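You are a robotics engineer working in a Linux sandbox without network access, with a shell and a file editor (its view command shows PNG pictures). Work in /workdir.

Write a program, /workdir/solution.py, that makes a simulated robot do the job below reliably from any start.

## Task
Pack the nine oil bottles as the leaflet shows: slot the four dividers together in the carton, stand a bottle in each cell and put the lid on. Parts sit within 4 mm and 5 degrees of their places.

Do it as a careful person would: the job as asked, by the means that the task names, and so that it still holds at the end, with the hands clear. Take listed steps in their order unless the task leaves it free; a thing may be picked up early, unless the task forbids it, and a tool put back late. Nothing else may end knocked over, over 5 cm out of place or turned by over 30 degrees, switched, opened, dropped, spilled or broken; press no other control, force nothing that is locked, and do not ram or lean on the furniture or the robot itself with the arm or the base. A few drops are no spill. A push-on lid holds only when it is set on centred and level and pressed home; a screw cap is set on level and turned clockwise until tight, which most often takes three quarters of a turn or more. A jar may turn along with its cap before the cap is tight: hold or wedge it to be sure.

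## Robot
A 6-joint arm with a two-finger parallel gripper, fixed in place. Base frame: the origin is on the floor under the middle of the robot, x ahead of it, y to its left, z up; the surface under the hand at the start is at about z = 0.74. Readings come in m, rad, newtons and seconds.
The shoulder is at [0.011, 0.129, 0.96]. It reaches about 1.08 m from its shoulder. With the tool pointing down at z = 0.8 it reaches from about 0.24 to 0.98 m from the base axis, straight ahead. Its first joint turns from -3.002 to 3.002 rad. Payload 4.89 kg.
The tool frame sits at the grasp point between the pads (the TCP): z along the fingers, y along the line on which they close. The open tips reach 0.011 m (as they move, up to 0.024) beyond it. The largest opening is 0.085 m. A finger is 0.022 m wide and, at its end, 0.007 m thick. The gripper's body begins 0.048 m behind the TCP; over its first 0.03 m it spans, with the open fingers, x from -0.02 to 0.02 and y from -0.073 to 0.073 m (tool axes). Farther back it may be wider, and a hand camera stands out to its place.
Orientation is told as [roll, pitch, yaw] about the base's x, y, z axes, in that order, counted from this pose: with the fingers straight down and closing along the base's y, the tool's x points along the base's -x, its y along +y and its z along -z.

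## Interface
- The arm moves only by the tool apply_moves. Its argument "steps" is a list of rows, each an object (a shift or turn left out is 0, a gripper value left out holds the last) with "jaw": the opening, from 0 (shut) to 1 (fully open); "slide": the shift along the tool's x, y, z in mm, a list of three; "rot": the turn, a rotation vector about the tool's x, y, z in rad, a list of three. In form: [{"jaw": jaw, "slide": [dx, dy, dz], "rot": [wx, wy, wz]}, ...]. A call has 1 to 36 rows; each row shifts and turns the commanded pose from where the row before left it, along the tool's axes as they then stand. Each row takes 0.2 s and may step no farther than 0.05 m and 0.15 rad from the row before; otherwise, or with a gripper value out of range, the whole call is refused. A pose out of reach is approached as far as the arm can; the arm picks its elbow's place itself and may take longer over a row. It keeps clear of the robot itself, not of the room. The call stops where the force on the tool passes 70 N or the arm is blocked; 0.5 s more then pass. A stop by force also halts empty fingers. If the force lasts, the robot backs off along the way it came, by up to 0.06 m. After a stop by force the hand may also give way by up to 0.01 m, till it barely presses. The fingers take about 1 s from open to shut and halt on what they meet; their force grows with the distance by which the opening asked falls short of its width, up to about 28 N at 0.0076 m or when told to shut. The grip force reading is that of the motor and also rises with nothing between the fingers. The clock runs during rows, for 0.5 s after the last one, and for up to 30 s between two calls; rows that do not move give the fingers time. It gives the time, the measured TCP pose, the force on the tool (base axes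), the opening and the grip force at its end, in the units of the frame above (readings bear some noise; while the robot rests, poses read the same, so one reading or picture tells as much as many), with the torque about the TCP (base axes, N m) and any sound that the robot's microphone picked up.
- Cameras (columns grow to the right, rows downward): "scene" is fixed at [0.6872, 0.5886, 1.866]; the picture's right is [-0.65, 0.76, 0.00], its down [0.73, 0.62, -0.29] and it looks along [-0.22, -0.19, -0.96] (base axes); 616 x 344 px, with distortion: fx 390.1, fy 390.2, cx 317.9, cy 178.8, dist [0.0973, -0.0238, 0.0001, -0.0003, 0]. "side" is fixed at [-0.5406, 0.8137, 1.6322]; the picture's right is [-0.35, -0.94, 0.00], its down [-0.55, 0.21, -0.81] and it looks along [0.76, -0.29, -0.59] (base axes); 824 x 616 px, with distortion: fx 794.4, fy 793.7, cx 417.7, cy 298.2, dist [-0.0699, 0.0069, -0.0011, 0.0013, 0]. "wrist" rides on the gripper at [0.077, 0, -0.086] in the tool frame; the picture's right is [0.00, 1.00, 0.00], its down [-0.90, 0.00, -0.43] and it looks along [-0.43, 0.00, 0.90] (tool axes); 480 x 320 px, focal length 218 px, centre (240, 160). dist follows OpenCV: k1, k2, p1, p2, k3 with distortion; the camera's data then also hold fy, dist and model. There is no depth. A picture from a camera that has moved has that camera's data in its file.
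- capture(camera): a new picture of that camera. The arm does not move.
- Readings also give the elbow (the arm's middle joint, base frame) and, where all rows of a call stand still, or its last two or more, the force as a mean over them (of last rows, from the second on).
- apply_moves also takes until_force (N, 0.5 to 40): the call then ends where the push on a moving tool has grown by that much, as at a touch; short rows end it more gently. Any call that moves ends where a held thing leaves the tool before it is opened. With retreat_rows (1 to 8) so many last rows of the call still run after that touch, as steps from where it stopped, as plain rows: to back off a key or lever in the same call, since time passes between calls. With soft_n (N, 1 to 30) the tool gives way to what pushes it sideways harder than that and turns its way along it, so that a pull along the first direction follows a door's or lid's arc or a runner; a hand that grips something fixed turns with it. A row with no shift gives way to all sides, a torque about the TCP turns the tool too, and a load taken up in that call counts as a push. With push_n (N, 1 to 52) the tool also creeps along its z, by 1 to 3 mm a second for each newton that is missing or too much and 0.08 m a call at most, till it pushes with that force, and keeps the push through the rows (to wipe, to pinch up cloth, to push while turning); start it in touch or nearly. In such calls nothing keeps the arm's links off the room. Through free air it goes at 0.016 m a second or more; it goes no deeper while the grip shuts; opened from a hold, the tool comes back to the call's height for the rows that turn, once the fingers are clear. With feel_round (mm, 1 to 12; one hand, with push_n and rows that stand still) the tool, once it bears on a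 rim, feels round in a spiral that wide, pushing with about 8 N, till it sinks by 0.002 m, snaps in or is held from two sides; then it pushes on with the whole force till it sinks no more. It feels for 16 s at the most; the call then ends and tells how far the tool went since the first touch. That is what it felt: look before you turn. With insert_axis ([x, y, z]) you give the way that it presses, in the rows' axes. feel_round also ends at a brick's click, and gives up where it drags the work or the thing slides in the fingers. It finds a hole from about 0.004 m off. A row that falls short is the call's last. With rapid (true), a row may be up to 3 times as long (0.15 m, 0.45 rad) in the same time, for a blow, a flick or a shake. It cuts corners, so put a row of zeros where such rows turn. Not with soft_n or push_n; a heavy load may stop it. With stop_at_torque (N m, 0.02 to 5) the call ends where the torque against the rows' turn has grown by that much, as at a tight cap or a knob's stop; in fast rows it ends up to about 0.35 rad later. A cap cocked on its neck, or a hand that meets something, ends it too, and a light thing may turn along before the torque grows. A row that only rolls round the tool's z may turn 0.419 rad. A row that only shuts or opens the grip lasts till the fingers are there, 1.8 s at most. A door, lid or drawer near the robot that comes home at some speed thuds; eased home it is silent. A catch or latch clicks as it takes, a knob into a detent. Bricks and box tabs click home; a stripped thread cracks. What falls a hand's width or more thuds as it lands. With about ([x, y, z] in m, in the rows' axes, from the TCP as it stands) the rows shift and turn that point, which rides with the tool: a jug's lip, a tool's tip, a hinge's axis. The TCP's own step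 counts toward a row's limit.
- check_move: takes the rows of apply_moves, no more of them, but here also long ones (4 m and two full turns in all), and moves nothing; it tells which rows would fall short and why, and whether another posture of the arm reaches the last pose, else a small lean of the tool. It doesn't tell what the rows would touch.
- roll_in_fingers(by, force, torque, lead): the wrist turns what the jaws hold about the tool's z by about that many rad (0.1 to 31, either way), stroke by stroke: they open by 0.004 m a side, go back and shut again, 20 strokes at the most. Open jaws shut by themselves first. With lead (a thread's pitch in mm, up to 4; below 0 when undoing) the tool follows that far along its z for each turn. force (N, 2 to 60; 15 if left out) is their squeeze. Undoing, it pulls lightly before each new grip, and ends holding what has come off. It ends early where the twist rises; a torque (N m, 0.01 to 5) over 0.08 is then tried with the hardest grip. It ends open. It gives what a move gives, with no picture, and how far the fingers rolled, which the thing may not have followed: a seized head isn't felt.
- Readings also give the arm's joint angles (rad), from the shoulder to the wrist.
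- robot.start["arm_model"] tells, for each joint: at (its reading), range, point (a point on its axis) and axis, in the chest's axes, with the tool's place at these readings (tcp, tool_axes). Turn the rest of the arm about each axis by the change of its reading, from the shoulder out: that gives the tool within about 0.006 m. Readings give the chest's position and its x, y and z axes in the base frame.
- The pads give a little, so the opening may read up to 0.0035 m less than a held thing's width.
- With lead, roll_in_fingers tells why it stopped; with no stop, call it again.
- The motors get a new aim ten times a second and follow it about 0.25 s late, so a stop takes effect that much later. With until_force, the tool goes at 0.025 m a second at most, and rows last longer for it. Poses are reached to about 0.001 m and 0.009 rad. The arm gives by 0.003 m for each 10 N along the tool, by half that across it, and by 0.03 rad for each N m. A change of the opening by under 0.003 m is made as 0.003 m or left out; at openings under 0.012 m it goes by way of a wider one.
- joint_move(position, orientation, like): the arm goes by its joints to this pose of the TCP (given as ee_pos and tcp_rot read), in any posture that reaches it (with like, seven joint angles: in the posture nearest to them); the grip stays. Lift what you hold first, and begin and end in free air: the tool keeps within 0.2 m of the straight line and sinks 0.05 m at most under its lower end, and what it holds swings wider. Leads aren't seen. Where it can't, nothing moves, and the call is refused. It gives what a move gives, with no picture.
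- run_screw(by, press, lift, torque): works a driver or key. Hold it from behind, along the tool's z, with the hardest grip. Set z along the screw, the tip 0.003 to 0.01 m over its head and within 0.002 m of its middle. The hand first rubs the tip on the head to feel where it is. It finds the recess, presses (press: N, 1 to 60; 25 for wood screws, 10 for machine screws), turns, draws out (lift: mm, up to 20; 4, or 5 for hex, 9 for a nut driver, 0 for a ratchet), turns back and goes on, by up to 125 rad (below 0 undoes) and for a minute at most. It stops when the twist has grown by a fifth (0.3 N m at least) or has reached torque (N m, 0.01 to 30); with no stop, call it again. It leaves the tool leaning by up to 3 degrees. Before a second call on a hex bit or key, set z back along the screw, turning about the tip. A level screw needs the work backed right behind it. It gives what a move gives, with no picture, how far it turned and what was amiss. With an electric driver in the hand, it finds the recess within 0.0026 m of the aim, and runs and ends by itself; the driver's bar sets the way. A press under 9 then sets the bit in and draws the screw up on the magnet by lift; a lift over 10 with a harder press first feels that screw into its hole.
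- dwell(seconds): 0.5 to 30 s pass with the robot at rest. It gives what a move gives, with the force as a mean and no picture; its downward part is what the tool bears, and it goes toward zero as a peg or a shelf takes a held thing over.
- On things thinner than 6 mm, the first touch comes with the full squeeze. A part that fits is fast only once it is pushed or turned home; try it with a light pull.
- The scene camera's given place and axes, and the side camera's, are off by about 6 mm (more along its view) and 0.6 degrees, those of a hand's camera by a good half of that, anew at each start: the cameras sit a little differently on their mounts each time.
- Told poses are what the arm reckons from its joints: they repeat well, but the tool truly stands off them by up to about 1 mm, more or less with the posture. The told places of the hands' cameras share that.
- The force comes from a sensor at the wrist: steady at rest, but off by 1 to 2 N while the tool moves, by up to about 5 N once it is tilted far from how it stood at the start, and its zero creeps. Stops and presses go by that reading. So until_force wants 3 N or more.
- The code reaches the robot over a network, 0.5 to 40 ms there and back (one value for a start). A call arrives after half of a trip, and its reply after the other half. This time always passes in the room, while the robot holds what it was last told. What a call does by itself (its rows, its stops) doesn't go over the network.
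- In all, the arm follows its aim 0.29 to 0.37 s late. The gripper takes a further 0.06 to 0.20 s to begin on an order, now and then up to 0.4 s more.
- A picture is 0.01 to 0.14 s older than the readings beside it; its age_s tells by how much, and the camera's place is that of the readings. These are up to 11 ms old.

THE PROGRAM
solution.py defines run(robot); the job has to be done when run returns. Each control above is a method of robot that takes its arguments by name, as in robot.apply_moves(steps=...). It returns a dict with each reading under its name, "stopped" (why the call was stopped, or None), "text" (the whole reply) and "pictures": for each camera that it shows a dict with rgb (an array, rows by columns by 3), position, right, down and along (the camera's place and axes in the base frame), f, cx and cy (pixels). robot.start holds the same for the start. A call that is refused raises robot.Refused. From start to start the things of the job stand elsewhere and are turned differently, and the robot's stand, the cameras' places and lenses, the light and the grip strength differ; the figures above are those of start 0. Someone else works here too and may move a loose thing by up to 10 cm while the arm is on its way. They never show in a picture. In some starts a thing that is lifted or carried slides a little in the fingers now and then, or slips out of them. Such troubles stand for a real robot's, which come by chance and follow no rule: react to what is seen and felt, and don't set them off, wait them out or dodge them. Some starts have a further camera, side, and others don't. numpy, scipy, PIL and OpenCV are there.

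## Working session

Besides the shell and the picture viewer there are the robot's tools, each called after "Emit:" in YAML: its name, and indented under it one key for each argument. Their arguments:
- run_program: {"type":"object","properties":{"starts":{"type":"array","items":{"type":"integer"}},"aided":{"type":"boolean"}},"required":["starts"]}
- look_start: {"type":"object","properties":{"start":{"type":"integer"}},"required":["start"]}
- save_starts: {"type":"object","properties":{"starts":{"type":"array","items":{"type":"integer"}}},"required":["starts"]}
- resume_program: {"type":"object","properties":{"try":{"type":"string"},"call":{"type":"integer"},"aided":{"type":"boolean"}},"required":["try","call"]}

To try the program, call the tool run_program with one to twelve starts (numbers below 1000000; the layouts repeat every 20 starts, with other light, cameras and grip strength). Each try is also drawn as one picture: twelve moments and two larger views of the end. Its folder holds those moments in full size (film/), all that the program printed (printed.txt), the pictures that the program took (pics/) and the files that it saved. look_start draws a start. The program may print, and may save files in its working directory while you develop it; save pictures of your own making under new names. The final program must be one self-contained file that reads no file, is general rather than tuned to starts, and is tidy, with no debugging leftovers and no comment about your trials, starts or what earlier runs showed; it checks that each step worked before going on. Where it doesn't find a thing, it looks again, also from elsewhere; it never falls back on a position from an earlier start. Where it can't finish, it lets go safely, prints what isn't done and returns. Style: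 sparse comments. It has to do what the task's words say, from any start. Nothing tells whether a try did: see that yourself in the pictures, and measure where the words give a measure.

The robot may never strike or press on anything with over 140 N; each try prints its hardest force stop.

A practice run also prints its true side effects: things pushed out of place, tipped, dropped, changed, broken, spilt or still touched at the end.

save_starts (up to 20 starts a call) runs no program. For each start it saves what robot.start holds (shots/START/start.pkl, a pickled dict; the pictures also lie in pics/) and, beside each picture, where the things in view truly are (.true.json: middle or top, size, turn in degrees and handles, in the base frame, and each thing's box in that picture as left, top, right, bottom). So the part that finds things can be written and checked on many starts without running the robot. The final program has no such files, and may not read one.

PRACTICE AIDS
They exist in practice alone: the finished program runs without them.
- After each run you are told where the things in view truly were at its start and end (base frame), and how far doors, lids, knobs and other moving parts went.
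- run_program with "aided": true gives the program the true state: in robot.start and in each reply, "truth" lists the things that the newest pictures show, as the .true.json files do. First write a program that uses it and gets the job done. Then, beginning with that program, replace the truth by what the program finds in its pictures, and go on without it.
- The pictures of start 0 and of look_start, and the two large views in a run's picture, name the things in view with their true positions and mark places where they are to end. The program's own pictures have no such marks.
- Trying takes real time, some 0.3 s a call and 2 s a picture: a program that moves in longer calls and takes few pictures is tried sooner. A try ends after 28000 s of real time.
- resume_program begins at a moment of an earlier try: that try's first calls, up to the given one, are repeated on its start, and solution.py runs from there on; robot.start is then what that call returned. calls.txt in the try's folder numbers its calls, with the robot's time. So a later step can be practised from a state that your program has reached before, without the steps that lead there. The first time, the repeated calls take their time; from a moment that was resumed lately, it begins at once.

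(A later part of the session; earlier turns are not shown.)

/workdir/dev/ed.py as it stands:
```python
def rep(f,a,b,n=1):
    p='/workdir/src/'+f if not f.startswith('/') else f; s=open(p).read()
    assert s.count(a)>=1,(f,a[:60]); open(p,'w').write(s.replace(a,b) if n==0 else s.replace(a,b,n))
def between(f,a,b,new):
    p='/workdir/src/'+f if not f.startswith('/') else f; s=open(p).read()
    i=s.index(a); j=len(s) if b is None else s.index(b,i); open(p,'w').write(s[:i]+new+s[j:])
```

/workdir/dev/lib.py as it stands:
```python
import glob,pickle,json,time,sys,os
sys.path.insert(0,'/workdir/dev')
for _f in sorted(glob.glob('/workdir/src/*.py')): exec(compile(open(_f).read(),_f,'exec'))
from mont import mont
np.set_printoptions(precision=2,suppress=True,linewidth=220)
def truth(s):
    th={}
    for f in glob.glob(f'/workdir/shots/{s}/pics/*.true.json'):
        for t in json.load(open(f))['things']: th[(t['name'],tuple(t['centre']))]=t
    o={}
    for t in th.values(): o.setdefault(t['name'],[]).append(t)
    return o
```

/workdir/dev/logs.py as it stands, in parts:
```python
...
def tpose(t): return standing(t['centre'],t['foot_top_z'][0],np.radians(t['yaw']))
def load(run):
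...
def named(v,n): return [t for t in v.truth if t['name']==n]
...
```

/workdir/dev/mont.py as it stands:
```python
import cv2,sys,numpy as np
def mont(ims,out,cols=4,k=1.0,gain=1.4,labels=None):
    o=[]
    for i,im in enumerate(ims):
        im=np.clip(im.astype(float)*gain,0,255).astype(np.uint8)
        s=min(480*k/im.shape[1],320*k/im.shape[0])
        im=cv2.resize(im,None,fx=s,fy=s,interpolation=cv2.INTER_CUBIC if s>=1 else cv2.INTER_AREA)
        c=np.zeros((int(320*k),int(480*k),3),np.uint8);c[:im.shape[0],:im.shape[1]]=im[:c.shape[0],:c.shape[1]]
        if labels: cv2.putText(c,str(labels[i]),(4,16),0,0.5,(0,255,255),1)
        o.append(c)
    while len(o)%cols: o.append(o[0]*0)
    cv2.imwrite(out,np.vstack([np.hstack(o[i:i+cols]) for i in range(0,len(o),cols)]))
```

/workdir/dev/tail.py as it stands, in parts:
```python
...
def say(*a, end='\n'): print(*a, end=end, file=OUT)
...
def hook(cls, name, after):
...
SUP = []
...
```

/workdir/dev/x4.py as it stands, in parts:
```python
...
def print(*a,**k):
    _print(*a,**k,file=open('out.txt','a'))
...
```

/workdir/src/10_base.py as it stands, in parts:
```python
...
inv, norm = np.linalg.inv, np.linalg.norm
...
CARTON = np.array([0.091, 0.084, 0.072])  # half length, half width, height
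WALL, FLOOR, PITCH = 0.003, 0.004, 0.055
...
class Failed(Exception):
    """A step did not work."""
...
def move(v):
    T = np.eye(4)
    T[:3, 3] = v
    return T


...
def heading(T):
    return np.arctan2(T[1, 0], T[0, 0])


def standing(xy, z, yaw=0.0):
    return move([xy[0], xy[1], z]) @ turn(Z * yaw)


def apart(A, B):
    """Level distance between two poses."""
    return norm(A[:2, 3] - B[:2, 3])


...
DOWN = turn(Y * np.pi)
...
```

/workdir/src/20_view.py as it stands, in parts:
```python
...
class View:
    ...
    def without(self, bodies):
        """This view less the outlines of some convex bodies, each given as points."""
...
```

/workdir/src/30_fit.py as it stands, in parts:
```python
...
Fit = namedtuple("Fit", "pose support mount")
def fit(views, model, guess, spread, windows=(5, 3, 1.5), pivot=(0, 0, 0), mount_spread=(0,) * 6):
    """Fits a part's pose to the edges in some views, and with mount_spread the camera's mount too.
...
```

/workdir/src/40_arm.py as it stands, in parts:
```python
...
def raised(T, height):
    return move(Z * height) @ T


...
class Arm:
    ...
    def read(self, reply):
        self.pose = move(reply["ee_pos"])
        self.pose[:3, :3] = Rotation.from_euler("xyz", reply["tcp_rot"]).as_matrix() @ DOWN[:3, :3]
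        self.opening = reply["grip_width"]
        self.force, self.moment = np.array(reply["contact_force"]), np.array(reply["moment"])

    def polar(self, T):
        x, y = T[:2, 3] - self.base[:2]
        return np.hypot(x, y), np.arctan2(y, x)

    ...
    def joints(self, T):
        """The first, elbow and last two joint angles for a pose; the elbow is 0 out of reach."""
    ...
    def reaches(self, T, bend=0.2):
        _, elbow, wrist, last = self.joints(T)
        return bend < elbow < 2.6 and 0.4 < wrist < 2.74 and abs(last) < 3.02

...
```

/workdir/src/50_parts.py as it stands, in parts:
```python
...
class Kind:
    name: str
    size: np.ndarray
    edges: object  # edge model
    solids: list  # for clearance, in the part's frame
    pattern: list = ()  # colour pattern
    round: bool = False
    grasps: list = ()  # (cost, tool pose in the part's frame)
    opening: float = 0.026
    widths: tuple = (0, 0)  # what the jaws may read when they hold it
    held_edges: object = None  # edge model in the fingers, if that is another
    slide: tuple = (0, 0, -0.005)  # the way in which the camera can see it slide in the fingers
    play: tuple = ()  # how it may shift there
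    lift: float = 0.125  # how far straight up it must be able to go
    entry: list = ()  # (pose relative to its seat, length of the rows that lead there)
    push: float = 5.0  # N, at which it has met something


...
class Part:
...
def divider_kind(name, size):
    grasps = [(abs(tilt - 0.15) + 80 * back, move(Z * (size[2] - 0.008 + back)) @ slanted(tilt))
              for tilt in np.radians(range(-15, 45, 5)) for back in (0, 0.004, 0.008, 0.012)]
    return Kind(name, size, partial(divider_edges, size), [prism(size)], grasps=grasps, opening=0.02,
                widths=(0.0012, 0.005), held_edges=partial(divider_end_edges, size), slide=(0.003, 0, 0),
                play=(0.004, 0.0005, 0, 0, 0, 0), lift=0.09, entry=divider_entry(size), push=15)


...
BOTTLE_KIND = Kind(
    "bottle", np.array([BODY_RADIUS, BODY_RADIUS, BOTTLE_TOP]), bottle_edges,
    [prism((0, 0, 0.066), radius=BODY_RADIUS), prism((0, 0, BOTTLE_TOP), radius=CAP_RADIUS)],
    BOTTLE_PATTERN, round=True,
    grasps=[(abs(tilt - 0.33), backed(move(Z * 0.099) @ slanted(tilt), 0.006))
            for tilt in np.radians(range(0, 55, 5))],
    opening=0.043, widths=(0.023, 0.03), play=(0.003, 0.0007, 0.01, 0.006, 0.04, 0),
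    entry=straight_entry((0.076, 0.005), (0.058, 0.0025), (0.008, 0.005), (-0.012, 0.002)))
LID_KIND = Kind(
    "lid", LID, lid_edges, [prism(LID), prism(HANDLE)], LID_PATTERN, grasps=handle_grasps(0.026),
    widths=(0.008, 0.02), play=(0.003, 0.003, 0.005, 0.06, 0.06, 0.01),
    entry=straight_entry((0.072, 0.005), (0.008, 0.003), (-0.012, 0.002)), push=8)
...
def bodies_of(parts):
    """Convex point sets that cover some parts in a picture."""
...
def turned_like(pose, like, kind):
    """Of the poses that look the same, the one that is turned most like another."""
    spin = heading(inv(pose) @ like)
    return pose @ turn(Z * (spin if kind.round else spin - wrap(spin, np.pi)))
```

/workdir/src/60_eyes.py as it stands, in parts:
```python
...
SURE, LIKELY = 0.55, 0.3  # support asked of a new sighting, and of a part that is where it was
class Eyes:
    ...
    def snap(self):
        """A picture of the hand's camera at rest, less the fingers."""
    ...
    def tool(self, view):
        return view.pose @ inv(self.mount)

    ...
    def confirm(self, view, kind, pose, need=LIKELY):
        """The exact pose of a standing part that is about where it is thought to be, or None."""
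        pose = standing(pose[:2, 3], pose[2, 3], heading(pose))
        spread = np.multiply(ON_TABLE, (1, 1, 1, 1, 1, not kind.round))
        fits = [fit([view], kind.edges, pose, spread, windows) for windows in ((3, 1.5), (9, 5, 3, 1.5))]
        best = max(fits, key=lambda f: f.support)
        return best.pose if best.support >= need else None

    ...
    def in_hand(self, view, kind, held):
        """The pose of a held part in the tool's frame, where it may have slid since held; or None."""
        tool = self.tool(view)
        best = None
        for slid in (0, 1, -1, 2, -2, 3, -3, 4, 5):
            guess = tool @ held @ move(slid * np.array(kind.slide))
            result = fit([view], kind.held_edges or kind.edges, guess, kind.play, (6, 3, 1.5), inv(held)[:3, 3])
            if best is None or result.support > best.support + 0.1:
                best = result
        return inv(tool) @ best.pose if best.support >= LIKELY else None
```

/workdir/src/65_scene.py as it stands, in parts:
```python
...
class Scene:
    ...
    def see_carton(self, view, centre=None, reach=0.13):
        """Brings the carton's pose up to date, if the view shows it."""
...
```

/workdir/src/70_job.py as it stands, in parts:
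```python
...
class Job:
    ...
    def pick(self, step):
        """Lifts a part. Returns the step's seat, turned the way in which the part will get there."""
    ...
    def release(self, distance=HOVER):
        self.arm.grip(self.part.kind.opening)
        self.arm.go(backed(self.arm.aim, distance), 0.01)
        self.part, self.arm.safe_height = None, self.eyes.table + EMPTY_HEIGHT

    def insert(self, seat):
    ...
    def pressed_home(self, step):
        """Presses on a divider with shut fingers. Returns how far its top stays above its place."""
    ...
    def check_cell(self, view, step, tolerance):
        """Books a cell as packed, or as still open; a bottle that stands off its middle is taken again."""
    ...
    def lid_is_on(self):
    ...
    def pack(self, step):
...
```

```bash
cd /workdir; cat src/70_job.py; cat dev/tail.py dev/build.sh dev/rep.sh
```

```text
# ---------------------------------------------------------------- the job

HOVER = 0.08
OFFSETS = 0.0015 * np.array([(0, 0, 0), (0, 0, 0), (0, 1, 0), (0, -1, 0), (1, 0, 0), (-1, 0, 0), (0, 2, 0), (0, -2, 0)])
Plan = namedtuple("Plan", "cost grasp source target")


class Job:
    def __init__(self, robot):
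        self.robot = robot
        self.arm = Arm(robot)
        self.eyes = Eyes(robot, self.arm)
        self.scene = Scene(self.arm, self.eyes)
        self.steps = DIVIDER_STEPS + BOTTLE_STEPS + [LID_STEP]
        self.part = self.held = None  # the part in the hand, as it stood, and its pose in the tool's frame

    @property
    def todo(self):
        return [step for step in self.steps if step not in self.scene.packed]

    # ------------------------------------------------------------ planning

    def ways(self, kind, pose):
        """The poses that look the same as a part's, each with a cost."""
        if not kind.round:
            return [(0, pose), (0, pose @ turn(Z * np.pi))]
        return [(0.3 * abs(spin - 0.15), standing(pose[:2, 3], pose[2, 3], self.arm.outward(pose) + spin))
                for spin in np.arange(-1.35, 1.7, 0.25)]

    def best_way(self, kind, ways, grasp, solids):
        """The cheapest way that the arm reaches with room for the open hand, as (cost, pose)."""
        best = (np.inf, None)
        for cost, pose in sorted(ways, key=lambda way: way[0]):
            tool = pose @ grasp
            if cost < best[0] and self.arm.reaches(tool) and self.arm.reaches(raised(tool, kind.lift)):
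                room = clearance(apply(tool, hand_points(kind.opening)),
                                 [solid for solid in solids if apart(solid[0], tool) < 0.27])
                cost += 100 * max(0.01 - room, 0)
                if room > 0.001 and cost < best[0]:
                    best = (cost, pose)
        return best

    def plan(self, kind, grasps, sources, targets, solids):
        best = Plan(np.inf, None, None, None)
        for cost, grasp in sorted(grasps, key=lambda grasp: grasp[0]):
            if cost >= best.cost:
                break
            taking, source = self.best_way(kind, sources, grasp, solids)
            if cost + taking < best.cost:
                leaving, target = self.best_way(kind, targets, grasp, solids)
                if cost + taking + leaving < best.cost:
                    best = Plan(cost + taking + leaving, grasp, source, target)
        return best

    def choose(self, step):
        """The part for a step, and how to take it."""
        scene, kind = self.scene, step.kind
        place = scene.carton @ step.pose
        if not scene.waiting(kind):
            scene.survey({kind: 1})
        if not scene.waiting(kind):
            raise Failed(f"no {kind.name} was found")
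        parts = ([part for part in scene.waiting(kind) if apart(part.pose, place) < 0.02]
                 or scene.waiting(kind)[:9 if kind.round else 1])
        plans = [(part, self.plan(kind, kind.grasps, self.ways(kind, part.pose), self.ways(kind, place),
                                  scene.solids(part))) for part in parts]
        part, plan = min(plans, key=lambda pair: pair[1].cost - self.arm.polar(pair[0].pose)[0])
        if plan.grasp is None:
            scene.forget(part)
            raise Failed(f"no grip takes the {kind.name} to its place")
        return part, plan

    def awkward(self, carton):
        """How many of the open places no easy grip would reach."""
        return sum(not any(self.arm.reaches(raised(pose @ grasp, step.kind.lift), 0.25)
                           for _, pose in self.ways(step.kind, carton @ step.pose)
                           for cost, grasp in step.kind.grasps if cost < 0.3)
                   for step in self.todo if step is not LID_STEP)

    def draw_carton_in(self):
        """Slides a carton that stands too far off a little closer, by its near wall."""
        arm, scene, kind = self.arm, self.scene, CARTON_KIND
        least, goal = self.awkward(scene.carton), None
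        others = solids_of(scene.loose)
        foot = corners(CARTON)[[0, 2, 6, 4, 0]]
        foot = np.vstack([np.linspace(a, b, 15) for a, b in zip(foot, foot[1:])])
        shifts = [(x, y, yaw) for x, y in product(np.arange(-5, 6) * 0.007, repeat=2)
                  for yaw in np.arange(-2, 3) * 0.12 if np.hypot(x, y) < 0.036]
        for x, y, yaw in sorted(shifts, key=lambda s: np.hypot(*s[:2]) + 0.11 * abs(s[2])):
            if not least:
                break
            pose = scene.home @ standing((x, y), 0, yaw)
            count = self.awkward(pose)
            if count < least and clearance(apply(pose, foot), others) > 0.006:
                least, goal = count, pose
        if goal is None:
            return
        walls = [turn(Z * yaw) @ standing((0, y), CARTON[2] + 0.006, flip) @ DOWN for flip in (0, np.pi)
                 for yaw, y in ((0, 0.0825), (0, -0.0825), (np.pi / 2, 0.086), (np.pi / 2, -0.086))]
        plan = self.plan(kind, [(10 * arm.polar(scene.carton @ wall)[0], wall) for wall in walls],
                         [(0, scene.carton)], [(0, goal)], others + solids_of(scene.contents(scene.carton)))
        if plan.grasp is None:
            return
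        arm.travel(raised(scene.carton @ plan.grasp, kind.lift), kind.opening)
        if not arm.go(scene.carton @ plan.grasp, 0.005, until_force=5):
            arm.grip(0)
            if self.grips(kind):
                arm.go(goal @ plan.grasp, 0.003, until_force=20)
                scene.carton = goal
            arm.grip(kind.opening)
        arm.go(raised(arm.aim, kind.lift))
        scene.find_carton(scene.carton[:2, 3], 0.26)

    # ------------------------------------------------------------ handling

    def grips(self, kind):
        return kind.widths[0] < self.arm.opening < kind.widths[1]

    def approach(self, step):
        """Brings the open fingers round a part. Returns the part and the plan."""
        arm, eyes, scene, kind = self.arm, self.eyes, self.scene, step.kind
        doubted = None
        for _ in range(5):
            part, plan = self.choose(step)
            arm.travel(backed(plan.source @ plan.grasp, HOVER), kind.opening)
            view = eyes.snap()
            pose = eyes.confirm(view, kind, plan.source, 0.4)
            if pose is None:
                scene.forget(part)
            else:
                part.pose = pose
            scene.note(view, BOTTLE_KIND, plan.source[:2, 3], 0.16)
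            if pose is None or self.best_way(kind, [(0, pose)], plan.grasp, scene.solids(part))[1] is None:
                continue

            tool = pose @ plan.grasp
            arm.go(backed(tool, HOVER - 0.01))
            if not arm.go(tool, 0.005, until_force=5):
                # A close look may fail on a part that is still there, so it only counts once.
                seen = eyes.confirm(eyes.snap(), kind, pose)
                if seen is not None and apart(seen, pose) < 0.004 or doubted is not None and apart(doubted, pose) < 0.003:
                    part.pose = pose
                    return part, plan
                doubted = pose
            arm.go(backed(tool, HOVER), 0.01)
        raise Failed(f"the {kind.name} could not be approached")

    def check_hold(self):
        """Looks how the part sits in the fingers. Returns the view, less the part."""
        kind = self.part.kind
        if not self.grips(kind):
            raise Failed(f"the {kind.name} slipped out of the fingers")
        view = self.eyes.snap()
        held = self.eyes.in_hand(view, kind, self.held)
        if held is not None:
            self.held = held
        self.arm.safe_height = self.eyes.table + CARRY_HEIGHT + inv(self.held)[2, 3]
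        return view.without(bodies_of([Part(kind, self.eyes.tool(view) @ self.held)]))

    def pick(self, step):
        """Lifts a part. Returns the step's seat, turned the way in which the part will get there."""
        arm, kind = self.arm, step.kind
        part, plan = self.approach(step)
        arm.grip(0)
        self.part, self.held = part, inv(plan.grasp)
        self.scene.loose.remove(part)
        if not self.grips(kind):
            raise Failed(f"the fingers missed the {kind.name}")
        arm.follow(line(arm.aim, raised(arm.aim, 0.02), 0.005)
                   + line(raised(arm.aim, 0.02), raised(arm.aim, kind.lift), 0.015))
        self.check_hold()
        return inv(self.scene.carton) @ plan.target

    def hold_over(self, seat, height):
        """Takes the held part to a height over a seat, wherever the carton now is. Returns the seat's place."""
        arm, scene = self.arm, self.scene
        for _ in range(5):
            place = scene.carton @ seat
            if not arm.reaches(raised(place, height - 0.03) @ inv(self.held), 0.1):
                raise Failed("the carton is out of reach")
            arm.travel(arm.drawn_in(raised(place, height) @ inv(self.held)))
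            view = self.check_hold()
            if self.part.kind is not LID_KIND and not scene.see_carton(view):
                scene.find_carton(scene.carton[:2, 3], 0.36)
            elif apart(scene.carton @ seat, place) < 0.008:
                return scene.carton @ seat
        raise Failed("the carton could not be followed")

    def lower(self, place, entry):
        """Lowers the held part until it meets something, and returns how far above its place that is."""
        arm = self.arm
        arm.go(raised(place, (arm.aim @ self.held)[2, 3] - place[2, 3]) @ inv(self.held), 0.004)
        for pose, step in entry:
            if arm.follow(line(arm.aim, place @ pose @ inv(self.held), step, 0.015), until_force=self.part.kind.push):
                break
        return (arm.pose @ self.held)[2, 3] - place[2, 3]

    def back_out(self, height):
        self.arm.go(self.arm.drawn_in(raised(self.arm.aim, height)), 0.005)

    def square_up(self, seat):
        """Stands the held divider on the carton's wall, which levels it and tells how far down it hangs."""
        across = seat[:3, 1] * (CARTON - WALL / 2)
        walls = [standing(s * across, CARTON[2], heading(seat)) for s in (1, -1)]
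        wall = min(walls, key=lambda wall: self.arm.polar(self.scene.carton @ wall)[0])
        for aside in (0, 0.0015, -0.0015):
            place = self.hold_over(wall, 0.04) @ move(Y * aside)
            short = self.lower(place, straight_entry((-0.012, 0.002)))
            if short > -0.0045:
                self.held = inv(self.arm.pose) @ raised(self.arm.pose @ self.held, -short)
                return
            self.back_out(0.04)
        raise Failed("the divider missed the carton's wall")

    def release(self, distance=HOVER):
        self.arm.grip(self.part.kind.opening)
        self.arm.go(backed(self.arm.aim, distance), 0.01)
        self.part, self.arm.safe_height = None, self.eyes.table + EMPTY_HEIGHT

    def insert(self, seat):
        kind = self.part.kind
        height = FLOOR + kind.lift - seat[2, 3]
        for offset in OFFSETS:
            if kind in DIVIDER_KINDS:
                self.square_up(seat)
            short = self.lower(self.hold_over(seat, height) @ move(offset), kind.entry)
            if short < 0.008 or not self.grips(kind):
                return
            self.back_out(height - short)
            if kind is LID_KIND and short > 0.04:
                break
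        if kind in DIVIDER_KINDS:
            self.square_up(seat)
        raise Failed(f"the {kind.name} would not go in")

    def let_go(self):
        """Sets a held part back where it stood, and opens the hand."""
        part, arm = self.part, self.arm
        if part is None:
            return
        if self.grips(part.kind) and (arm.pose @ self.held)[2, 3] > part.pose[2, 3] + 0.005:
            arm.travel(arm.drawn_in(raised(part.pose, part.kind.lift) @ inv(self.held)))
            self.lower(part.pose, straight_entry((0.08, 0.005), (0.03, 0.005), (-0.025, 0.0025)))
        self.release(HOVER if arm.pose[2, 3] < self.eyes.table + 0.13 else 0.005)
        self.scene.forget(part)

    # ------------------------------------------------------------ checking

    def pressed_home(self, step):
        """Presses on a divider with shut fingers. Returns how far its top stays above its place."""
        arm = self.arm
        top = (self.scene.carton @ step.pose)[2, 3] + step.kind.size[2]

        def tip(tool):
            return apply(tool, hand_points(0))[:, 2].min()

        arm.go(raised(arm.aim, top + 0.012 - tip(arm.aim)), 0.01)
        arm.grip(0)
        arm.go(raised(arm.aim, -0.022), 0.002, until_force=12)
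        excess = tip(arm.pose) - top
        arm.go(raised(arm.aim, 0.03), 0.01)
        return excess

    def check_cell(self, view, step, tolerance):
        """Books a cell as packed, or as still open; a bottle that stands off its middle is taken again."""
        scene = self.scene
        place = scene.carton @ step.pose
        pose = self.eyes.confirm(view, BOTTLE_KIND, place)
        scene.loose = [part for part in scene.loose if apart(part.pose, place) > 0.02]
        scene.packed = [other for other in scene.packed if other is not step]
        if pose is not None and apart(pose, place) < tolerance:
            scene.packed.append(step)
        elif pose is not None:
            scene.loose.append(Part(BOTTLE_KIND, pose))

    def take_stock(self):
        """Measures the carton anew and checks every cell."""
        scene = self.scene
        view = scene.find_carton(scene.carton[:2, 3], 0.3)
        if all(step in scene.packed for step in DIVIDER_STEPS):
            for step in BOTTLE_STEPS:
                self.check_cell(view, step, 0.004)

    def lid_is_on(self):
        place = self.scene.carton @ LID_STEP.pose
        for spin, slope in ((0.2, 0.0), (1.0, 0.3)):
            view = self.eyes.look_at(place[:2, 3], 0.32, spin, slope)
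            result = fit([view], lid_edges, place, (0.01, 0.01, 0.01, 0.05, 0.05, 0.1), (9, 5, 3, 1.5))
            if result.support >= LIKELY and result.pose[2, 3] < place[2, 3] + 0.006 and lean(result.pose) < 0.06:
                return True
        return False

    def pack(self, step):
        scene, kind = self.scene, step.kind
        self.insert(self.pick(step))
        if kind is BOTTLE_KIND:
            self.release()
            view = self.eyes.snap()
            scene.see_carton(view.without(bodies_of([Part(kind, scene.carton @ step.pose)])), reach=0.01)
            self.check_cell(view, step, 0.0032)
        elif kind is LID_KIND:
            self.release(0.04)
            if self.lid_is_on():
                scene.packed.append(step)
        else:
            self.release(0.002)
            excess = self.pressed_home(step)
            if abs(excess) < 0.0035:
                scene.packed.append(step)
            elif excess > 0:
                scene.loose.append(Part(kind, raised(scene.carton @ step.pose, excess)))
        if step not in scene.packed:
            raise Failed(f"the {kind.name} does not sit right")

    # ------------------------------------------------------------ the whole

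    def prepare(self):
        arm, scene = self.arm, self.scene
        view = View(self.robot.start["pictures"]["scene"])
        middle = view.pose[:2, 3] + view.pose[:2, 2] * (TABLE - view.pose[2, 3]) / view.pose[2, 2]
        hints = [pose[:2, 3] for pose in self.eyes.candidates(view, CARTON_KIND, middle, 0.35, 1)] + [middle]
        # The hand comes out over the table before it turns.
        open_air = np.r_[arm.base[:2] + 0.55 * unit(hints[0] - arm.base[:2]), TABLE + 0.34]
        arm.go(move(open_air - arm.aim[:3, 3]) @ arm.aim, 0.04)
        scene.calibrate(hints[0])
        scene.survey({LONG_KIND: 2, BOTTLE_KIND: 9, LID_KIND: 1})
        far_first = sorted(BOTTLE_STEPS, key=lambda step: -arm.polar(scene.carton @ step.pose)[0])
        self.steps = DIVIDER_STEPS + far_first + [LID_STEP]

    def work(self):
        self.prepare()
        setbacks = Counter()
        while self.todo:
            try:
                if self.todo == [LID_STEP]:
                    self.take_stock()
                self.draw_carton_in()
                self.pack(self.todo[0])
            except Failed:
                setbacks[len(self.todo)] += 1
                if setbacks[len(self.todo)] > 4:
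                    raise
                self.let_go()
                self.take_stock()


def run(robot):
    job = Job(robot)
    try:
        job.work()
        print("Done: the dividers and the nine bottles are in the carton, and the lid is on.")
    except (Failed, robot.Refused) as trouble:
        with suppress(Failed, robot.Refused):
            job.let_go()
            job.arm.go(job.arm.drawn_in(raised(job.arm.aim, 0.06)))
        left = Counter(step.kind.name for step in job.todo)
        print(f"Stopped: {trouble}. Not packed: " + ", ".join(f"{n} x {name}" for name, n in left.items()))

# ---- development harness
import pickle, time, traceback
np.set_printoptions(precision=1, suppress=True, linewidth=220)
LOG = []
OUT = open('out.txt', 'a', buffering=1)
def say(*a, end='\n'): print(*a, end=end, file=OUT)
class Spy:
    def __init__(s, robot): s.r = robot; s.start = robot.start; s.last = robot.start; s.Refused = robot.Refused; s.truth = robot.start.get('truth', []); s.n = 0
    def apply_moves(s, **k):
        s.n += 1; r = s.r.apply_moves(**k); s.last = {a: b for a, b in r.items() if a != 'pictures'}
        snd = [l for l in r['text'].split('\n') if 'sound' in l or 'heard' in l or 'reach' in l]
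        if r['stopped'] and 'changed by as much' not in r['stopped'] or snd: say(f'  <call {s.n} STOP', r['stopped'], r['ee_pos'], r['grip_width'], snd, '>')
        if k.get('until_force') == 15 and (r['stopped'] or norm(r['contact_force']) > 2.5 or norm(r['moment']) > .1):
            R = SPY.job.arm.pose[:3, :3]; say('<%s z%.0f F' % ('S' if r['stopped'] else '', (r['ee_pos'][2] - .8) * 1000), R.T @ r['contact_force'], 'M', (R.T @ r['moment'] * 100).astype(int), '>', end=' ')
        return r
    def capture(s, camera):
        s.n += 1; r = s.r.capture(camera=camera); s.truth = r.get('truth', [])
        tag = '/'.join(f.name for f in traceback.extract_stack() if f.name in ('calibrate survey note_stand find_carton approach pick hold_over square_up take_stock lid_is_on draw_carton_in stand_up'.split()))
        LOG.append((f'{SPY.step} {tag}', r, s.last, SPY.job.eyes.mount, s.n)); return r
NAMES = {'bottle': 'oil bottle', 'lid': 'carton lid', 'carton': 'bottle carton'}
def err(kind, pose):
    ts = [t for t in SPY.truth if t['name'] == NAMES.get(kind.name, kind.name)]
    if not ts or pose is None: return ''
    c = apply(pose, [0, 0, ts[0]['size'][2] / 2]); t = min(ts, key=lambda t: norm(c - t['centre']))
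    return '%s' % np.round(pose[:3, :3].T @ (c - t['centre']) * 1000).astype(int) + (f't{t["tilt"]}' if t['tilt'] else '')
def hook(cls, name, after):
    f = getattr(cls, name)
    def g(s, *a, **k):
        try: r = f(s, *a, **k)
        except Failed as e:
            if name == 'pack': say('\n  FAILED', e, 'pic', len(LOG), 'call', SPY.n)
            raise
        after(s, r, *a, **k); return r
    setattr(cls, name, g)
_fit = fit
SUP = []
def fit(*a, **k):
    r = _fit(*a, **k); SUP.append(r.support); return r
def conf(s, r, view, kind, pose, need=LIKELY):
    if need != SURE and not any(f.name == 'take_stock' for f in traceback.extract_stack()): say(f'{kind.name[:2]}{max(SUP[-2:]):.2f}' + (err(kind, r) if r is not None else '!'), end=' ')
hook(Eyes, 'confirm', conf)
def inh(s, r, view, kind, held):
    d = '' if r is None else np.round((inv(held) @ r @ np.r_[inv(held)[:3, 3], 1] - np.r_[inv(held)[:3, 3], 1])[:3] * 1000).astype(int)
    say(f'H{max(SUP[-9:]):.2f}' + ('!' if r is None else (f'd{d}' if abs(d).max() > 2 else '') + (f'a{np.degrees(lean(s.tool(view) @ r)):.0f}' if lean(s.tool(view) @ r) > .026 else '') + err(kind, s.tool(view) @ r)), end=' ')
hook(Eyes, 'in_hand', inh)
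hook(Eyes, 'stand', lambda s, r, *a: say(f'stand{r[0]:.2f}', end=' '))
hook(Eyes, 'calibrate', lambda s, r, *a: say(f'cal{SUP[-1]:.2f}', (inv(MOUNT) @ s.mount)[:3, 3] * 1000, rotvec(inv(MOUNT) @ s.mount) * 1000, '%.4f' % s.table, end=' '))
hook(Scene, 'survey', lambda s, r, w: say('survey', dict(Counter(p.kind.name[:2] for p in s.loose)), end=' '))
hook(Job, 'choose', lambda s, r, st: say(f'c{r[1].cost:.1f}/{np.degrees(lean(r[1].grasp @ DOWN)):.0f}', end=' '))
hook(Job, 'lower', lambda s, r, *a: say(f'dz{r * 1000:.1f}', end=' '))
hook(Job, 'pressed_home', lambda s, r, *a: say(f'press{r * 1000:.1f}', end=' '))
hook(Job, 'lid_is_on', lambda s, r: say(f'lid{SUP[-1]:.2f}', r, end=' '))
hook(Job, 'take_stock', lambda s, r: say('\nstock', len(s.scene.packed), end=' '))
hook(Job, 'pack', lambda *a: None)
_pack = Job.pack
def pack(s, step):
    SPY.step = f'{step.kind.name[:2]}{len(s.scene.packed)}'; say(f'\n{SPY.step}@{len(LOG)}/{SPY.n}', end=' '); return _pack(s, step)
Job.pack = pack
_init = Job.__init__
def init(s, robot): SPY.job = s; _init(s, robot)
Job.__init__ = init
_run = run
def run(robot):
    global SPY
    SPY = Spy(robot); SPY.step = 'start'
    try: _run(SPY)
    finally:
        say('\nend', SPY.last['time'], 'cpu %.0f' % time.process_time()); pickle.dump((robot.start, LOG), open('log.pkl', 'wb'))
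#!/bin/bash
cd /workdir; cat src/*.py > solution.py; if [ "$1" = dev ]; then cat dev/tail.py >> solution.py; fi; python -m py_compile solution.py && wc -l solution.py
#!/bin/bash
# rep.sh RUN [all]: prints dividers, lid and anything unusual
for d in /workdir/runs/$1_*; do echo "== $(basename $d)"; 
if [ "$2" = all ]; then cut -c1-600 $d/out.txt | head -40; else python3 - $d <<'P'
import sys,re
for l in open(sys.argv[1]+'/out.txt').read().split('\n')[:60]:
    n=len(re.findall(r'dz',l)); 
    if not l.strip(): continue
    if l.startswith('bo') and n==1 and l.count(' c0')==1 and '!' not in l and not re.search(r'd\[[^\]]*([5-9]|\d\d)\]',l): continue
    print(l[:700])
P
fi; done
```

```bash
cd /workdir; cat dev/ed.py dev/logs.py dev/t11.py dev/show.py; dev/rep.sh 013 all | sed 's/<[^>]*>//g' | cut -c1-330 | head -70
```

```text
def rep(f,a,b,n=1):
    p='/workdir/src/'+f if not f.startswith('/') else f; s=open(p).read()
    assert s.count(a)>=1,(f,a[:60]); open(p,'w').write(s.replace(a,b) if n==0 else s.replace(a,b,n))
def between(f,a,b,new):
    p='/workdir/src/'+f if not f.startswith('/') else f; s=open(p).read()
    i=s.index(a); j=len(s) if b is None else s.index(b,i); open(p,'w').write(s[:i]+new+s[j:])
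from lib import *
def tpose(t): return standing(t['centre'],t['foot_top_z'][0],np.radians(t['yaw']))
def load(run):
    st,L=pickle.load(open(f'/workdir/runs/{run}/log.pkl','rb'))
    class R: start=st
    arm=Arm(R); out=[]
    for i,(t,s,r,mount,n) in enumerate(L):
        if 'wrist' not in s['pictures']: continue
        arm.read(r); arm.follow=lambda *a:None; R.capture=staticmethod(lambda camera:s); E=Eyes(R,arm); E.mount=mount
        v=E.snap(); v.tool=E.tool(v); v.tag=t; v.i=i; v.truth=s.get('truth',[]); v.opening=arm.opening; v.eyes=E; out.append(v)
    return out
def named(v,n): return [t for t in v.truth if t['name']==n]
def draw(v,model,pose,k=2,crop=None):
    im=np.clip(v.rgb[...,::-1]*1.2+(1-v.free[...,None])*[0,0,25],0,255).astype(np.uint8); im=cv2.resize(im,None,fx=k,fy=k,interpolation=cv2.INTER_CUBIC)
    p,n,uv,c=find_edges(v,model,pose,1.5); q=v.project(apply(pose,p)); ok=c&(abs(((q-uv)*n).sum(1))<.8)
    for a,o in zip(q,ok): cv2.circle(im,tuple(np.round((a+.5)*k-.5).astype(int)),1,(0,255,0) if o else (0,0,255),-1)
    return im
from logs import *
rows=[]
K=BOTTLE_KIND
for run in sys.argv[1:]:
    vs=load(run)
    for j,v in enumerate(vs):
        if not(v.tag.startswith('bo') and v.tag.endswith('pick')): continue
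        op,li,ov=vs[j-1],v,vs[j+1]
        near=lambda v,p:min(named(v,'oil bottle'),key=lambda t:norm(np.subtract(t['centre'],p)))
        t0=near(op,op.tool[:3,3]); P=turned_like(tpose(t0),op.tool@DOWN,K); P=op.eyes.confirm(op,K,P); held=inv(op.tool)@P
        op2=op.shifted(np.eye(4)); op2.free=li.free
        r=[]
        for w in (op,op2,li,ov):
            f=fit([w],K.edges,w.tool@held,K.play,(6,3,1.5),inv(held)[:3,3]); D=inv(w.tool@held)@f.pose
            r+=[D[0,3]*1000]
        rows.append(r)
rows=np.array(rows); print(rows.mean(0),rows.std(0)); 
for ref in (0,1): d=rows[:,2:]-rows[:,ref:ref+1]; print(d.mean(0),d.std(0),abs(d).max(0))
print(rows.T)
from lib import *
ims=[];lab=[]
cols=int(sys.argv[1]); k=float(sys.argv[2])
for arg in sys.argv[3:]:
    run,pat=arg.split(':'); pat=pat.split(',')
    st,L=pickle.load(open(f'/workdir/runs/{run}/log.pkl','rb'))
    for i,(t,s,*_) in enumerate(L):
        cam=list(s['pictures'])[0]
        if any((p.isdigit() and int(p)==i) or (not p.isdigit() and p in t) for p in pat): ims.append(s['pictures'][cam]['rgb'][...,::-1]); lab.append(f'{run[4:]} {i} {t}')
mont(ims[:16],'/workdir/v/a.png',cols,k,1.3,lab)
== 013_start20
cal0.93 [-1.6 -0.2 -5.8] [1.  3.8 4.2] 0.7400 stand0.91 stand1.11 survey {'bo': 8, 'li': 1, 'lo': 2, 'cr': 2} 
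lo0@11/36 c0.1/5 lo1.00[ 0 -1  1] lo0.89[ 0 -1  1] H0.78[-1 -1  0] H1.00[ 0 -1  1] ca0.75[ 1 -1  0]  dz-0.5 H1.00[0 0 0] ca0.80[ 1 -1  0]     dz-0.3 press0.1 
lo1@16/75 c0.1/5 lo0.96[-1  1  0] lo0.74[-1  1  0] H1.00[-1  1  0] H1.00[0 0 0] ca0.97[ 1 -2  0]  dz-0.3 H0.89[ 0 -1  0] ca0.69[ 1 -1  0]       dz0.7 press-0.1 
cr2@21/115 c0.1/5 cr1.00[-1  1  1] cr0.94[-1  1  1] H1.00[-1  1  1] 
  FAILED the carton is out of reach pic 24 call 128
   dz0.2 
stock 2 
cr2@25/139 stand1.09 stand1.15 survey {'bo': 9, 'li': 1, 'cr': 2} c0.1/5 cr1.00[-1  1  1] cr1.00[-1  0  1] H1.00[-1  1  1] 
  FAILED the carton is out of reach pic 30 call 157
  dz-0.0 
stock 2 
cr2@31/168 stand1.14 stand1.15 survey {'bo': 9, 'li': 1, 'cr': 2} c0.1/5 cr1.00[ 1 -1  1] cr1.00[ 0 -1  1] H1.00[-1 -1  0] 
  FAILED the carton is out of reach pic 36 call 187
  dz-0.3 
stock 2 
cr2@37/199 stand1.12 stand1.11 survey {'bo': 9, 'li': 1, 'cr': 2} c0.1/5 cr1.00[ 0 -1  1] cr0.94[ 0 -1  1] H1.00[-1 -1  0] 
  FAILED the carton is out of reach pic 42 call 218
  dz-0.3 
stock 2 
cr2@43/230 stand1.14 stand1.07 survey {'bo': 9, 'li': 1, 'cr': 2} c0.1/5 cr1.00[0 0 1]t1 cr0.80[0 0 1]t1 H1.00[0 0 0] 
  FAILED the carton is out of reach pic 48 call 249
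   dz-0.3 
end 462.5 cpu 10
== 013_start21
cal0.90 [ 0.1  1.2 -6.9] [4.9 4.7 2.8] 0.7391 stand0.99 stand1.07 survey {'bo': 9, 'lo': 2, 'cr': 2, 'li': 1} 
lo0@11/36 c0.1/5 lo1.00[-1 -1 -1] lo0.83[ 0 -1 -1] H1.00[ 0 -1 -1] H1.00[-1 -1 -1] ca0.78[ 0  0 -1]  dz-0.6 H1.00[-1  0  0] ca0.81[ 0  0 -1]  dz-0.2 press-0.7 
lo1@16/74 c0.1/5 lo1.00[-1  0  0] lo0.81[-1  0  0] H1.00[-1 -1 -1] H1.00[-1  0 -2] ca0.73[ 0  0 -1]  dz-0.1 H1.00[-1  0  0] ca0.82[ 0  1 -1]  dz-0.0 press-0.7 
cr2@21/112 c0.1/5 cr1.00[-1  0  0] cr0.97[-1  0  0] H1.00[ 0 -1 -1] H1.00[ 0 -1 -1] ca0.80[ 0  1 -1]  dz0.2 H1.00[ 0  0 -2] ca0.55[-1  1 -1]  dz-0.1 press-0.8 
cr3@26/151 c0.0/10 cr1.00[0 0 0] cr0.91[0 0 0] H1.00[ 0  0 -1] H1.00[ 0  0 -1] ca0.86[ 1  1 -1]  dz-0.2 H1.00[ 0 -1 -1] ca0.86[ 0  1 -1]    dz0.1 press-1.0 
bo4@31/191 c0.0/20 bo0.96[ 1 -1 -1] bo0.93[ 1  0 -1] H0.93a2[2 0 1] H0.59d[ 1  0 -4]a2[ 1  0 -3]t2 ca1.00[-1  0 -1] dz-1.6 ca1.00[-1  1 -1] bo0.71[-1  1 -1] 
bo5@36/217 c0.2/20 bo1.00[ 1  0 -1] bo0.94[ 1  0 -2] H1.00a2[ 2 -1 -1] H0.71[2 0 0]t2 ca1.00[-1  1 -1] dz1.5 ca0.92[-1  1 -1] bo0.62[-1  1 -1] 
bo6@41/243 c0.2/20 bo0.96[ 1 -1 -1] bo0.96[ 1 -1 -1] H0.77a2[ 2 -1 -1] H0.89[ 2  0 -1]t2 ca0.93[-1  0 -1] dz0.0 ca0.89[-1  1 -1] bo0.57[-1  1 -1] 
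bo7@46/270 c0.0/20 bo1.00[ 0  0 -1] bo0.94[ 0  0 -1] H0.86a2[ 2 -1  0] H0.74a2[ 1  0 -1]t2 ca0.97[-1  1 -1] dz0.3 ca0.85[-1  1 -1] bo0.65[-1  0 -1] 
bo8@51/296 c0.3/15 bo1.00[ 1  0 -1] bo0.81[ 1  0 -2] H0.74[ 1 -1 -1] H0.80[ 0  0 -2]t1 ca1.00[ 0  1 -1] dz0.2 ca0.85[ 0  1 -1] bo0.75[-1  1 -1] 
bo9@56/322 c0.2/20 bo1.00[ 1  0 -1] bo0.87[ 1  0 -1] H0.85a2[ 2 -1 -1] H0.97[ 1  0 -2]t2 ca0.99[ 0  1 -1] dz-1.0 ca0.90[ 0  1 -1] bo0.57[-1  0 -1] 
bo10@61/349 c0.0/20 bo1.00[ 1 -1 -1] bo0.96[ 1 -1 -1] H0.90a2[2 0 1] H0.80d[ 1  0 -3]a2[ 1  0 -2]t2 ca0.98[-1  1 -1] dz-1.2 ca0.95[-1  1 -1] bo0.62[-1  1 -1] 
bo11@66/375 c0.2/15 bo1.00[ 1  0 -1] bo0.86[ 1  0 -1] H0.91a3[ 2 -1  1] H0.89a3[ 1 -1 -1]t2 ca1.00[-1  1 -1] dz0.2 ca0.83[ 0  1 -1] bo0.78[-1  1 -1] 
bo12@71/401 c0.2/20 bo1.00[ 1 -1 -1] bo0.93[ 1 -1 -2] H0.83a2[ 2 -1  1] H0.94[ 2  0 -1]t2 ca0.97[-1  1 -1] dz0.6 ca0.92[ 0  1 -1] bo0.56[ 0  1 -1] 
  FAILED the bottle does not sit right pic 76 call 428

stock 13 
stock 13 
li13@78/435 c0.7/40 li0.83[ 0  1 -1] li0.55[ 1  1 -2] H0.61[ 0  0 -2] H0.32[ 2  0 -2] dz-1.1 lid0.81 True 
end 890.2 cpu 14
== 013_start26
cal0.76 [ 2.1 -3.8 -2.8] [ 1.5  2.8 -1.7] 0.7398 stand1.03 stand1.07 survey {'bo': 9, 'lo': 2, 'cr': 2, 'li': 1} 
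lo0@10/33 c0.1/5 lo1.00[0 1 0] lo0.59[0 1 1] H1.00[-1  0  0] H0.94[0 0 0] ca0.75[1 0 0]  dz-1.4 H0.94[0 0 0] ca0.85[0 1 0]      dz-0.2 press-0.5 
lo1@15/71 c0.1/5 lo1.00[0 0 0] lo0.55[0 0 1] H1.00[ 0  0 -1] H1.00[ 0  0 -1] ca0.85[0 0 0]  dz-0.8 H0.89[0 1 0] ca0.91[0 0 0]      dz0.2 press-0.5 
cr2@20/109 c0.1/5 cr1.00[-1  0  0] cr0.79[0 1 0] H1.00[0 0 0] H0.72[ 1 -1  0] ca0.71[0 1 0]  dz-0.2 H0.67[ 1  0 -1] ca0.77[0 1 0]    dz-0.0 press-0.5 
cr3@25/148 c0.0/10 cr1.00[0 0 0] cr0.84[0 1 0] H1.00[0 0 0] H0.78[ 0 -1  0] ca0.96[ 1  1 -1]  dz-1.1 H0.72[ 0 -1  0] ca0.75[0 1 0]      dz0.3 press-0.6 
bo4@30/188 c0.0/20 bo0.97[ 0 -1 -1] bo0.81[ 0  0 -1] H0.72[ 1 -1  0] H0.74[0 0 0]t1 ca0.92[-1  0 -1] dz0.5 ca0.76[ 0  0 -1] bo0.72[-1  1  0] 
bo5@35/214 c0.2/20 bo1.00[ 0 -1  0] bo0.94[ 0 -1  0] H0.94a2[ 2 -1 -1] H0.69[ 2 -1  1]t1 ca1.00[ 0  0 -1] dz1.7 ca0.95[0 0 0] bo0.69[0 2 0] 
bo6@40/240 c0.2/20 bo1.00[ 1 -1 -1] bo0.93[1 0 0] H0.83[ 1 -1  0] H0.81a3[2 0 1]t1 ca0.97[ 0  0 -1] dz1.3 ca1.00[0 0 0] bo0.69[0 1 0] 
  FAILED the bottle does not sit right pic 45 call 266

stock 7 
bo7@46/269 c0.0/20 bo1.00[ 1  0 -1] bo0.90[1 0 0] H0.48[ 0 -1 -1] H0.83[ 1 -1 -1]t1 ca1.00[ 0  0 -1] dz-0.8 ca0.89[ 0  1 -1] bo0.75[-1  2  0] 
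bo8@51/294 c0.2/20 bo1.00[ 0 -1  0] bo1.00[ 0 -1  0] H0.51[ 1 -1 -2] H0.80[ 2 -1 -1]t1 ca1.00[0 1 0] dz-0.2 ca0.90[0 1 0] bo0.75[0 2 0] 
bo9@56/320 c0.2/20 bo1.00[ 0  0 -1] bo0.93[0 0 0] H0.59[ 1 -1  0] H0.76[ 1 -1 -2] ca0.91[0 0 0] dz-1.3 ca0.82[0 1 0] bo0.73[-1  2  0] 
bo10@61/347 c0.0/20 bo1.00[ 1 -1 -1] bo0.94[ 1 -1 -1] H0.89[ 0 -1  1] H0.82[ 1 -1  0]t1 ca0.97[0 1 0] dz-0.8 ca0.82[0 1 0] bo0.78[-2  1  0] 
bo11@66/373 c0.2/20 bo0.98[ 1 -1  0] bo0.79[ 1 -1  0] H0.97a2[2 0 1] H0.86a2[ 1 -1 -1]t2 ca0.96[ 0  1 -1] dz-0.2 ca0.91[0 1 0] bo0.75[0 1 0] 
bo12@71/399 c0.2/20 bo1.00[ 1 -1 -1] bo0.91[ 1 -1  0] H0.87a2[2 0 1] H0.84a2[ 1 -1 -1]t2 ca0.92[0 1 0] dz-0.6 ca0.92[0 1 0] bo0.73[-1  1  0] 
stock 13 
li13@77/430 c3.6/37 li0.70[-1  0  0] c3.6/37 li0.03! survey {'li': 1} c3.3/23 li0.86[1 0 0] li0.77[ 1  0 -1] H0.58[ 1  0 -1] H0.49[0 0 0] dz-0.5 lid0.63 True 
end 896.6 cpu 14
== 013_start39
cal0.93 [-3.8  1.6 -5.8] [-1.6  2.   1.7] 0.7392 stand1.04 stand1.13 survey {'bo': 9, 'lo': 2, 'cr': 2, 'li': 1} ca0.83[ 0  0 -1] 
lo0@11/46 c0.1/5 lo0.79[ 0 -1  0] lo0.45[ 0 -1  0] H0.72[-1  0 -1] H1.00[-1  0  0] ca0.77[ 0  0 -1]  dz-0.7 H1.00[ 0 -1  0]t1 ca0.83[ 1  0 -1]   dz0.4 press0.1 
lo1@16/85 c0.6/20 lo0.74[ 0 -1  0] lo0.49[ 0 -1  0] H1.00[0 0 0] H1.00[-1  0  0] ca0.83[ 0 -1 -1]  dz0.3 H1.00[ 0  0 -1] ca0.87[0 0 0]          dz0.1 press-0.1 
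```

```bash
cd /workdir/dev; cat lib.py; cat > t12.py <<'E'
from logs import *
K=BOTTLE_KIND
rows=[]
for run in sys.argv[1:]:
    vs=load(run)
    for j,v in enumerate(vs):
        if not(v.tag.startswith('bo') and v.tag.endswith('pick')): continue
        op,li,ov=vs[j-1],v,vs[j+1]
        near=lambda v,p:min(named(v,'oil bottle'),key=lambda t:norm(np.subtract(t['centre'],p)))
        t0=near(op,op.tool[:3,3]); P=turned_like(tpose(t0),op.tool@DOWN,K); P=op.eyes.confirm(op,K,P); held=inv(op.tool)@P
        r=[]
        for w in (li,ov):
            for play in ((0.003,0.0007,0.01,0,0,0),(0.0005,0.0005,0.01,0,0,0),K.play):
                f=fit([w],K.edges,w.tool@held,play,(6,3,1.5),inv(held)[:3,3]); D=inv(w.tool@held)@f.pose
                r+=[f.support*10,D[0,3]*1000,D[1,3]*1000,D[2,3]*1000]
        rows.append(r)
rows=np.array(rows); np.set_printoptions(precision=1,suppress=True,linewidth=220)
print(rows.mean(0)); print(rows.std(0)); print(rows.min(0)); print(rows.max(0))
E
python t12.py 013_start21 013_start26 012_start23 012_start24
```

```text
import glob,pickle,json,time,sys,os
sys.path.insert(0,'/workdir/dev')
for _f in sorted(glob.glob('/workdir/src/*.py')): exec(compile(open(_f).read(),_f,'exec'))
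from mont import mont
np.set_printoptions(precision=2,suppress=True,linewidth=220)
def truth(s):
    th={}
    for f in glob.glob(f'/workdir/shots/{s}/pics/*.true.json'):
        for t in json.load(open(f))['things']: th[(t['name'],tuple(t['centre']))]=t
    o={}
    for t in th.values(): o.setdefault(t['name'],[]).append(t)
    return o
[ 7.3  0.1 -0.   0.   8.2 -0.  -0.   0.3  8.   1.7 -0.   0.6  8.   0.2 -0.1 -0.6  8.4  0.1 -0.1 -0.4  8.   0.3 -0.1 -0.7]
[1.6 0.4 0.3 0.8 1.4 0.2 0.3 0.5 1.7 1.6 0.3 0.7 1.1 0.4 0.3 1.3 0.7 0.2 0.3 1.2 0.8 1.3 0.3 1.2]
[ 4.9 -0.4 -0.8 -1.8  4.8 -0.3 -0.8 -1.2  2.2 -1.1 -0.7 -1.4  4.4 -0.4 -0.8 -4.3  6.6 -0.3 -0.7 -4.   6.8 -1.  -0.8 -4.7]
[10.   1.3  0.7  1.5 10.   0.5  0.6  1.2 10.   4.   0.8  2.4 10.   1.   0.6  1.2  9.7  0.7  0.6  1.  10.   3.1  0.6  1.4]
```

```bash
cd /workdir/dev; cat > e1.py <<'E'
from ed import *
rep('40_arm.py','self.force, self.moment = np.array(reply["contact_force"]), np.array(reply["moment"])','self.force = np.array(reply["contact_force"])')
between('/workdir/dev/tail.py',"        if k.get('until_force') == 15","        return r\n    def capture",'')
rep('50_parts.py','    play: tuple = ()  # how it may shift there\n','    plays: list = ()  # how else it may shift there, the likelier first\n')
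rep('50_parts.py','play=(0.004, 0.0005, 0, 0, 0, 0)','plays=[(0.004, 0.0005, 0, 0, 0, 0)]')
rep('50_parts.py','opening=0.043, widths=(0.023, 0.03), play=(0.003, 0.0007, 0.01, 0.006, 0.04, 0),','opening=0.043, widths=(0.023, 0.03),\n    plays=[(0.0007, 0.0007, 0.01, 0, 0, 0), (0.003, 0.0007, 0.01, 0.006, 0.06, 0)],')
rep('50_parts.py','play=(0.003, 0.003, 0.005, 0.06, 0.06, 0.01)','plays=[(0.003, 0.003, 0.005, 0.06, 0.06, 0.01)]')
between('60_eyes.py','        tool = self.tool(view)\n        best = None',None,'''        tool = self.tool(view)
        best = Fit(None, LIKELY - 0.1, None)
        for play, slid in product(kind.plays, (0, 1, -1, 2, -2, 3, -3, 4, 5)):
            guess = tool @ held @ move(slid * np.array(kind.slide))
            result = fit([view], kind.held_edges or kind.edges, guess, play, (6, 3, 1.5), inv(held)[:3, 3])
            if result.support > best.support + 0.1:
                best = result
            if best.support > SURE:
                break
        return None if best.pose is None else inv(tool) @ best.pose
''')
between('70_job.py','        across = seat[:3, 1]','        for aside in','''        arm, across = self.arm, seat[:3, 1] * (CARTON - WALL / 2)

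        def cost(wall):
            tool = raised(self.scene.carton @ wall, 0.02) @ inv(self.held)
            twist = arm.joints(tool)[3] - arm.joints(self.scene.carton @ seat @ inv(self.held))[3]
            return not arm.reaches(tool), abs(twist) > 1, arm.polar(tool)[0]

        wall = min((standing(s * across, CARTON[2], heading(seat) + flip) for s in (1, -1) for flip in (0, np.pi)),
                   key=cost)
''')
between('70_job.py','    def check_cell','    def take_stock','''    def check_cell(self, view, step):
        """Books a cell as packed, or as still open. Returns whether a bottle stands in it."""
        scene = self.scene
        place = scene.carton @ step.pose
        pose = self.eyes.confirm(view, BOTTLE_KIND, place)
        scene.loose = [part for part in scene.loose if apart(part.pose, place) > 0.02]
        scene.packed = [other for other in scene.packed if other is not step]
        if pose is None:
            return False
        if apart(pose, place) < (0.003 if self.placed[step] < 3 else 0.005):
            scene.packed.append(step)
        else:
            scene.loose.append(Part(BOTTLE_KIND, pose))
        return True

''')
rep('70_job.py','self.check_cell(view, step, 0.004)','self.check_cell(view, step)')
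between('70_job.py','    def pack(self, step)','    # ------------------------------------------------------------ the whole','''    def pack(self, step):
        """Puts a step's part in. One that does not sit right stays waiting where it is, to be taken again."""
        scene, kind = self.scene, step.kind
        self.insert(self.pick(step))
        self.placed[step] += 1
        if kind is BOTTLE_KIND:
            self.release()
            view = self.eyes.snap()
            scene.see_carton(view.without(bodies_of([Part(kind, scene.carton @ step.pose)])), reach=0.01)
            if self.check_cell(view, step) and self.placed[step] < 4:
                return
        elif kind is LID_KIND:
            self.release(0.04)
            if self.lid_is_on():
                scene.packed.append(step)
        else:
            self.release(0.002)
            excess = self.pressed_home(step)
            if abs(excess) < 0.0035:
                scene.packed.append(step)
            elif excess > 0:
                scene.loose.append(Part(kind, raised(scene.carton @ step.pose, excess)))
        if step not in scene.packed:
            raise Failed(f"the {kind.name} does not sit right")

''')
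rep('70_job.py','        self.part = self.held = None','        self.placed = Counter()  # how often each step has been done\n        self.part = self.held = None')
rep('/workdir/dev/tail.py',"    say(f'H{max(SUP[-9:]):.2f}'","    say(f'H{max(SUP):.2f}'")
rep('/workdir/dev/tail.py',"hook(Eyes, 'in_hand', inh)","""_ih = Eyes.in_hand
def ih(s, *a): SUP.clear(); return _ih(s, *a)
Eyes.in_hand = ih
hook(Eyes, 'in_hand', inh)""")
E
python e1.py; cd ..; dev/build.sh dev
```

```text
1379 solution.py
```

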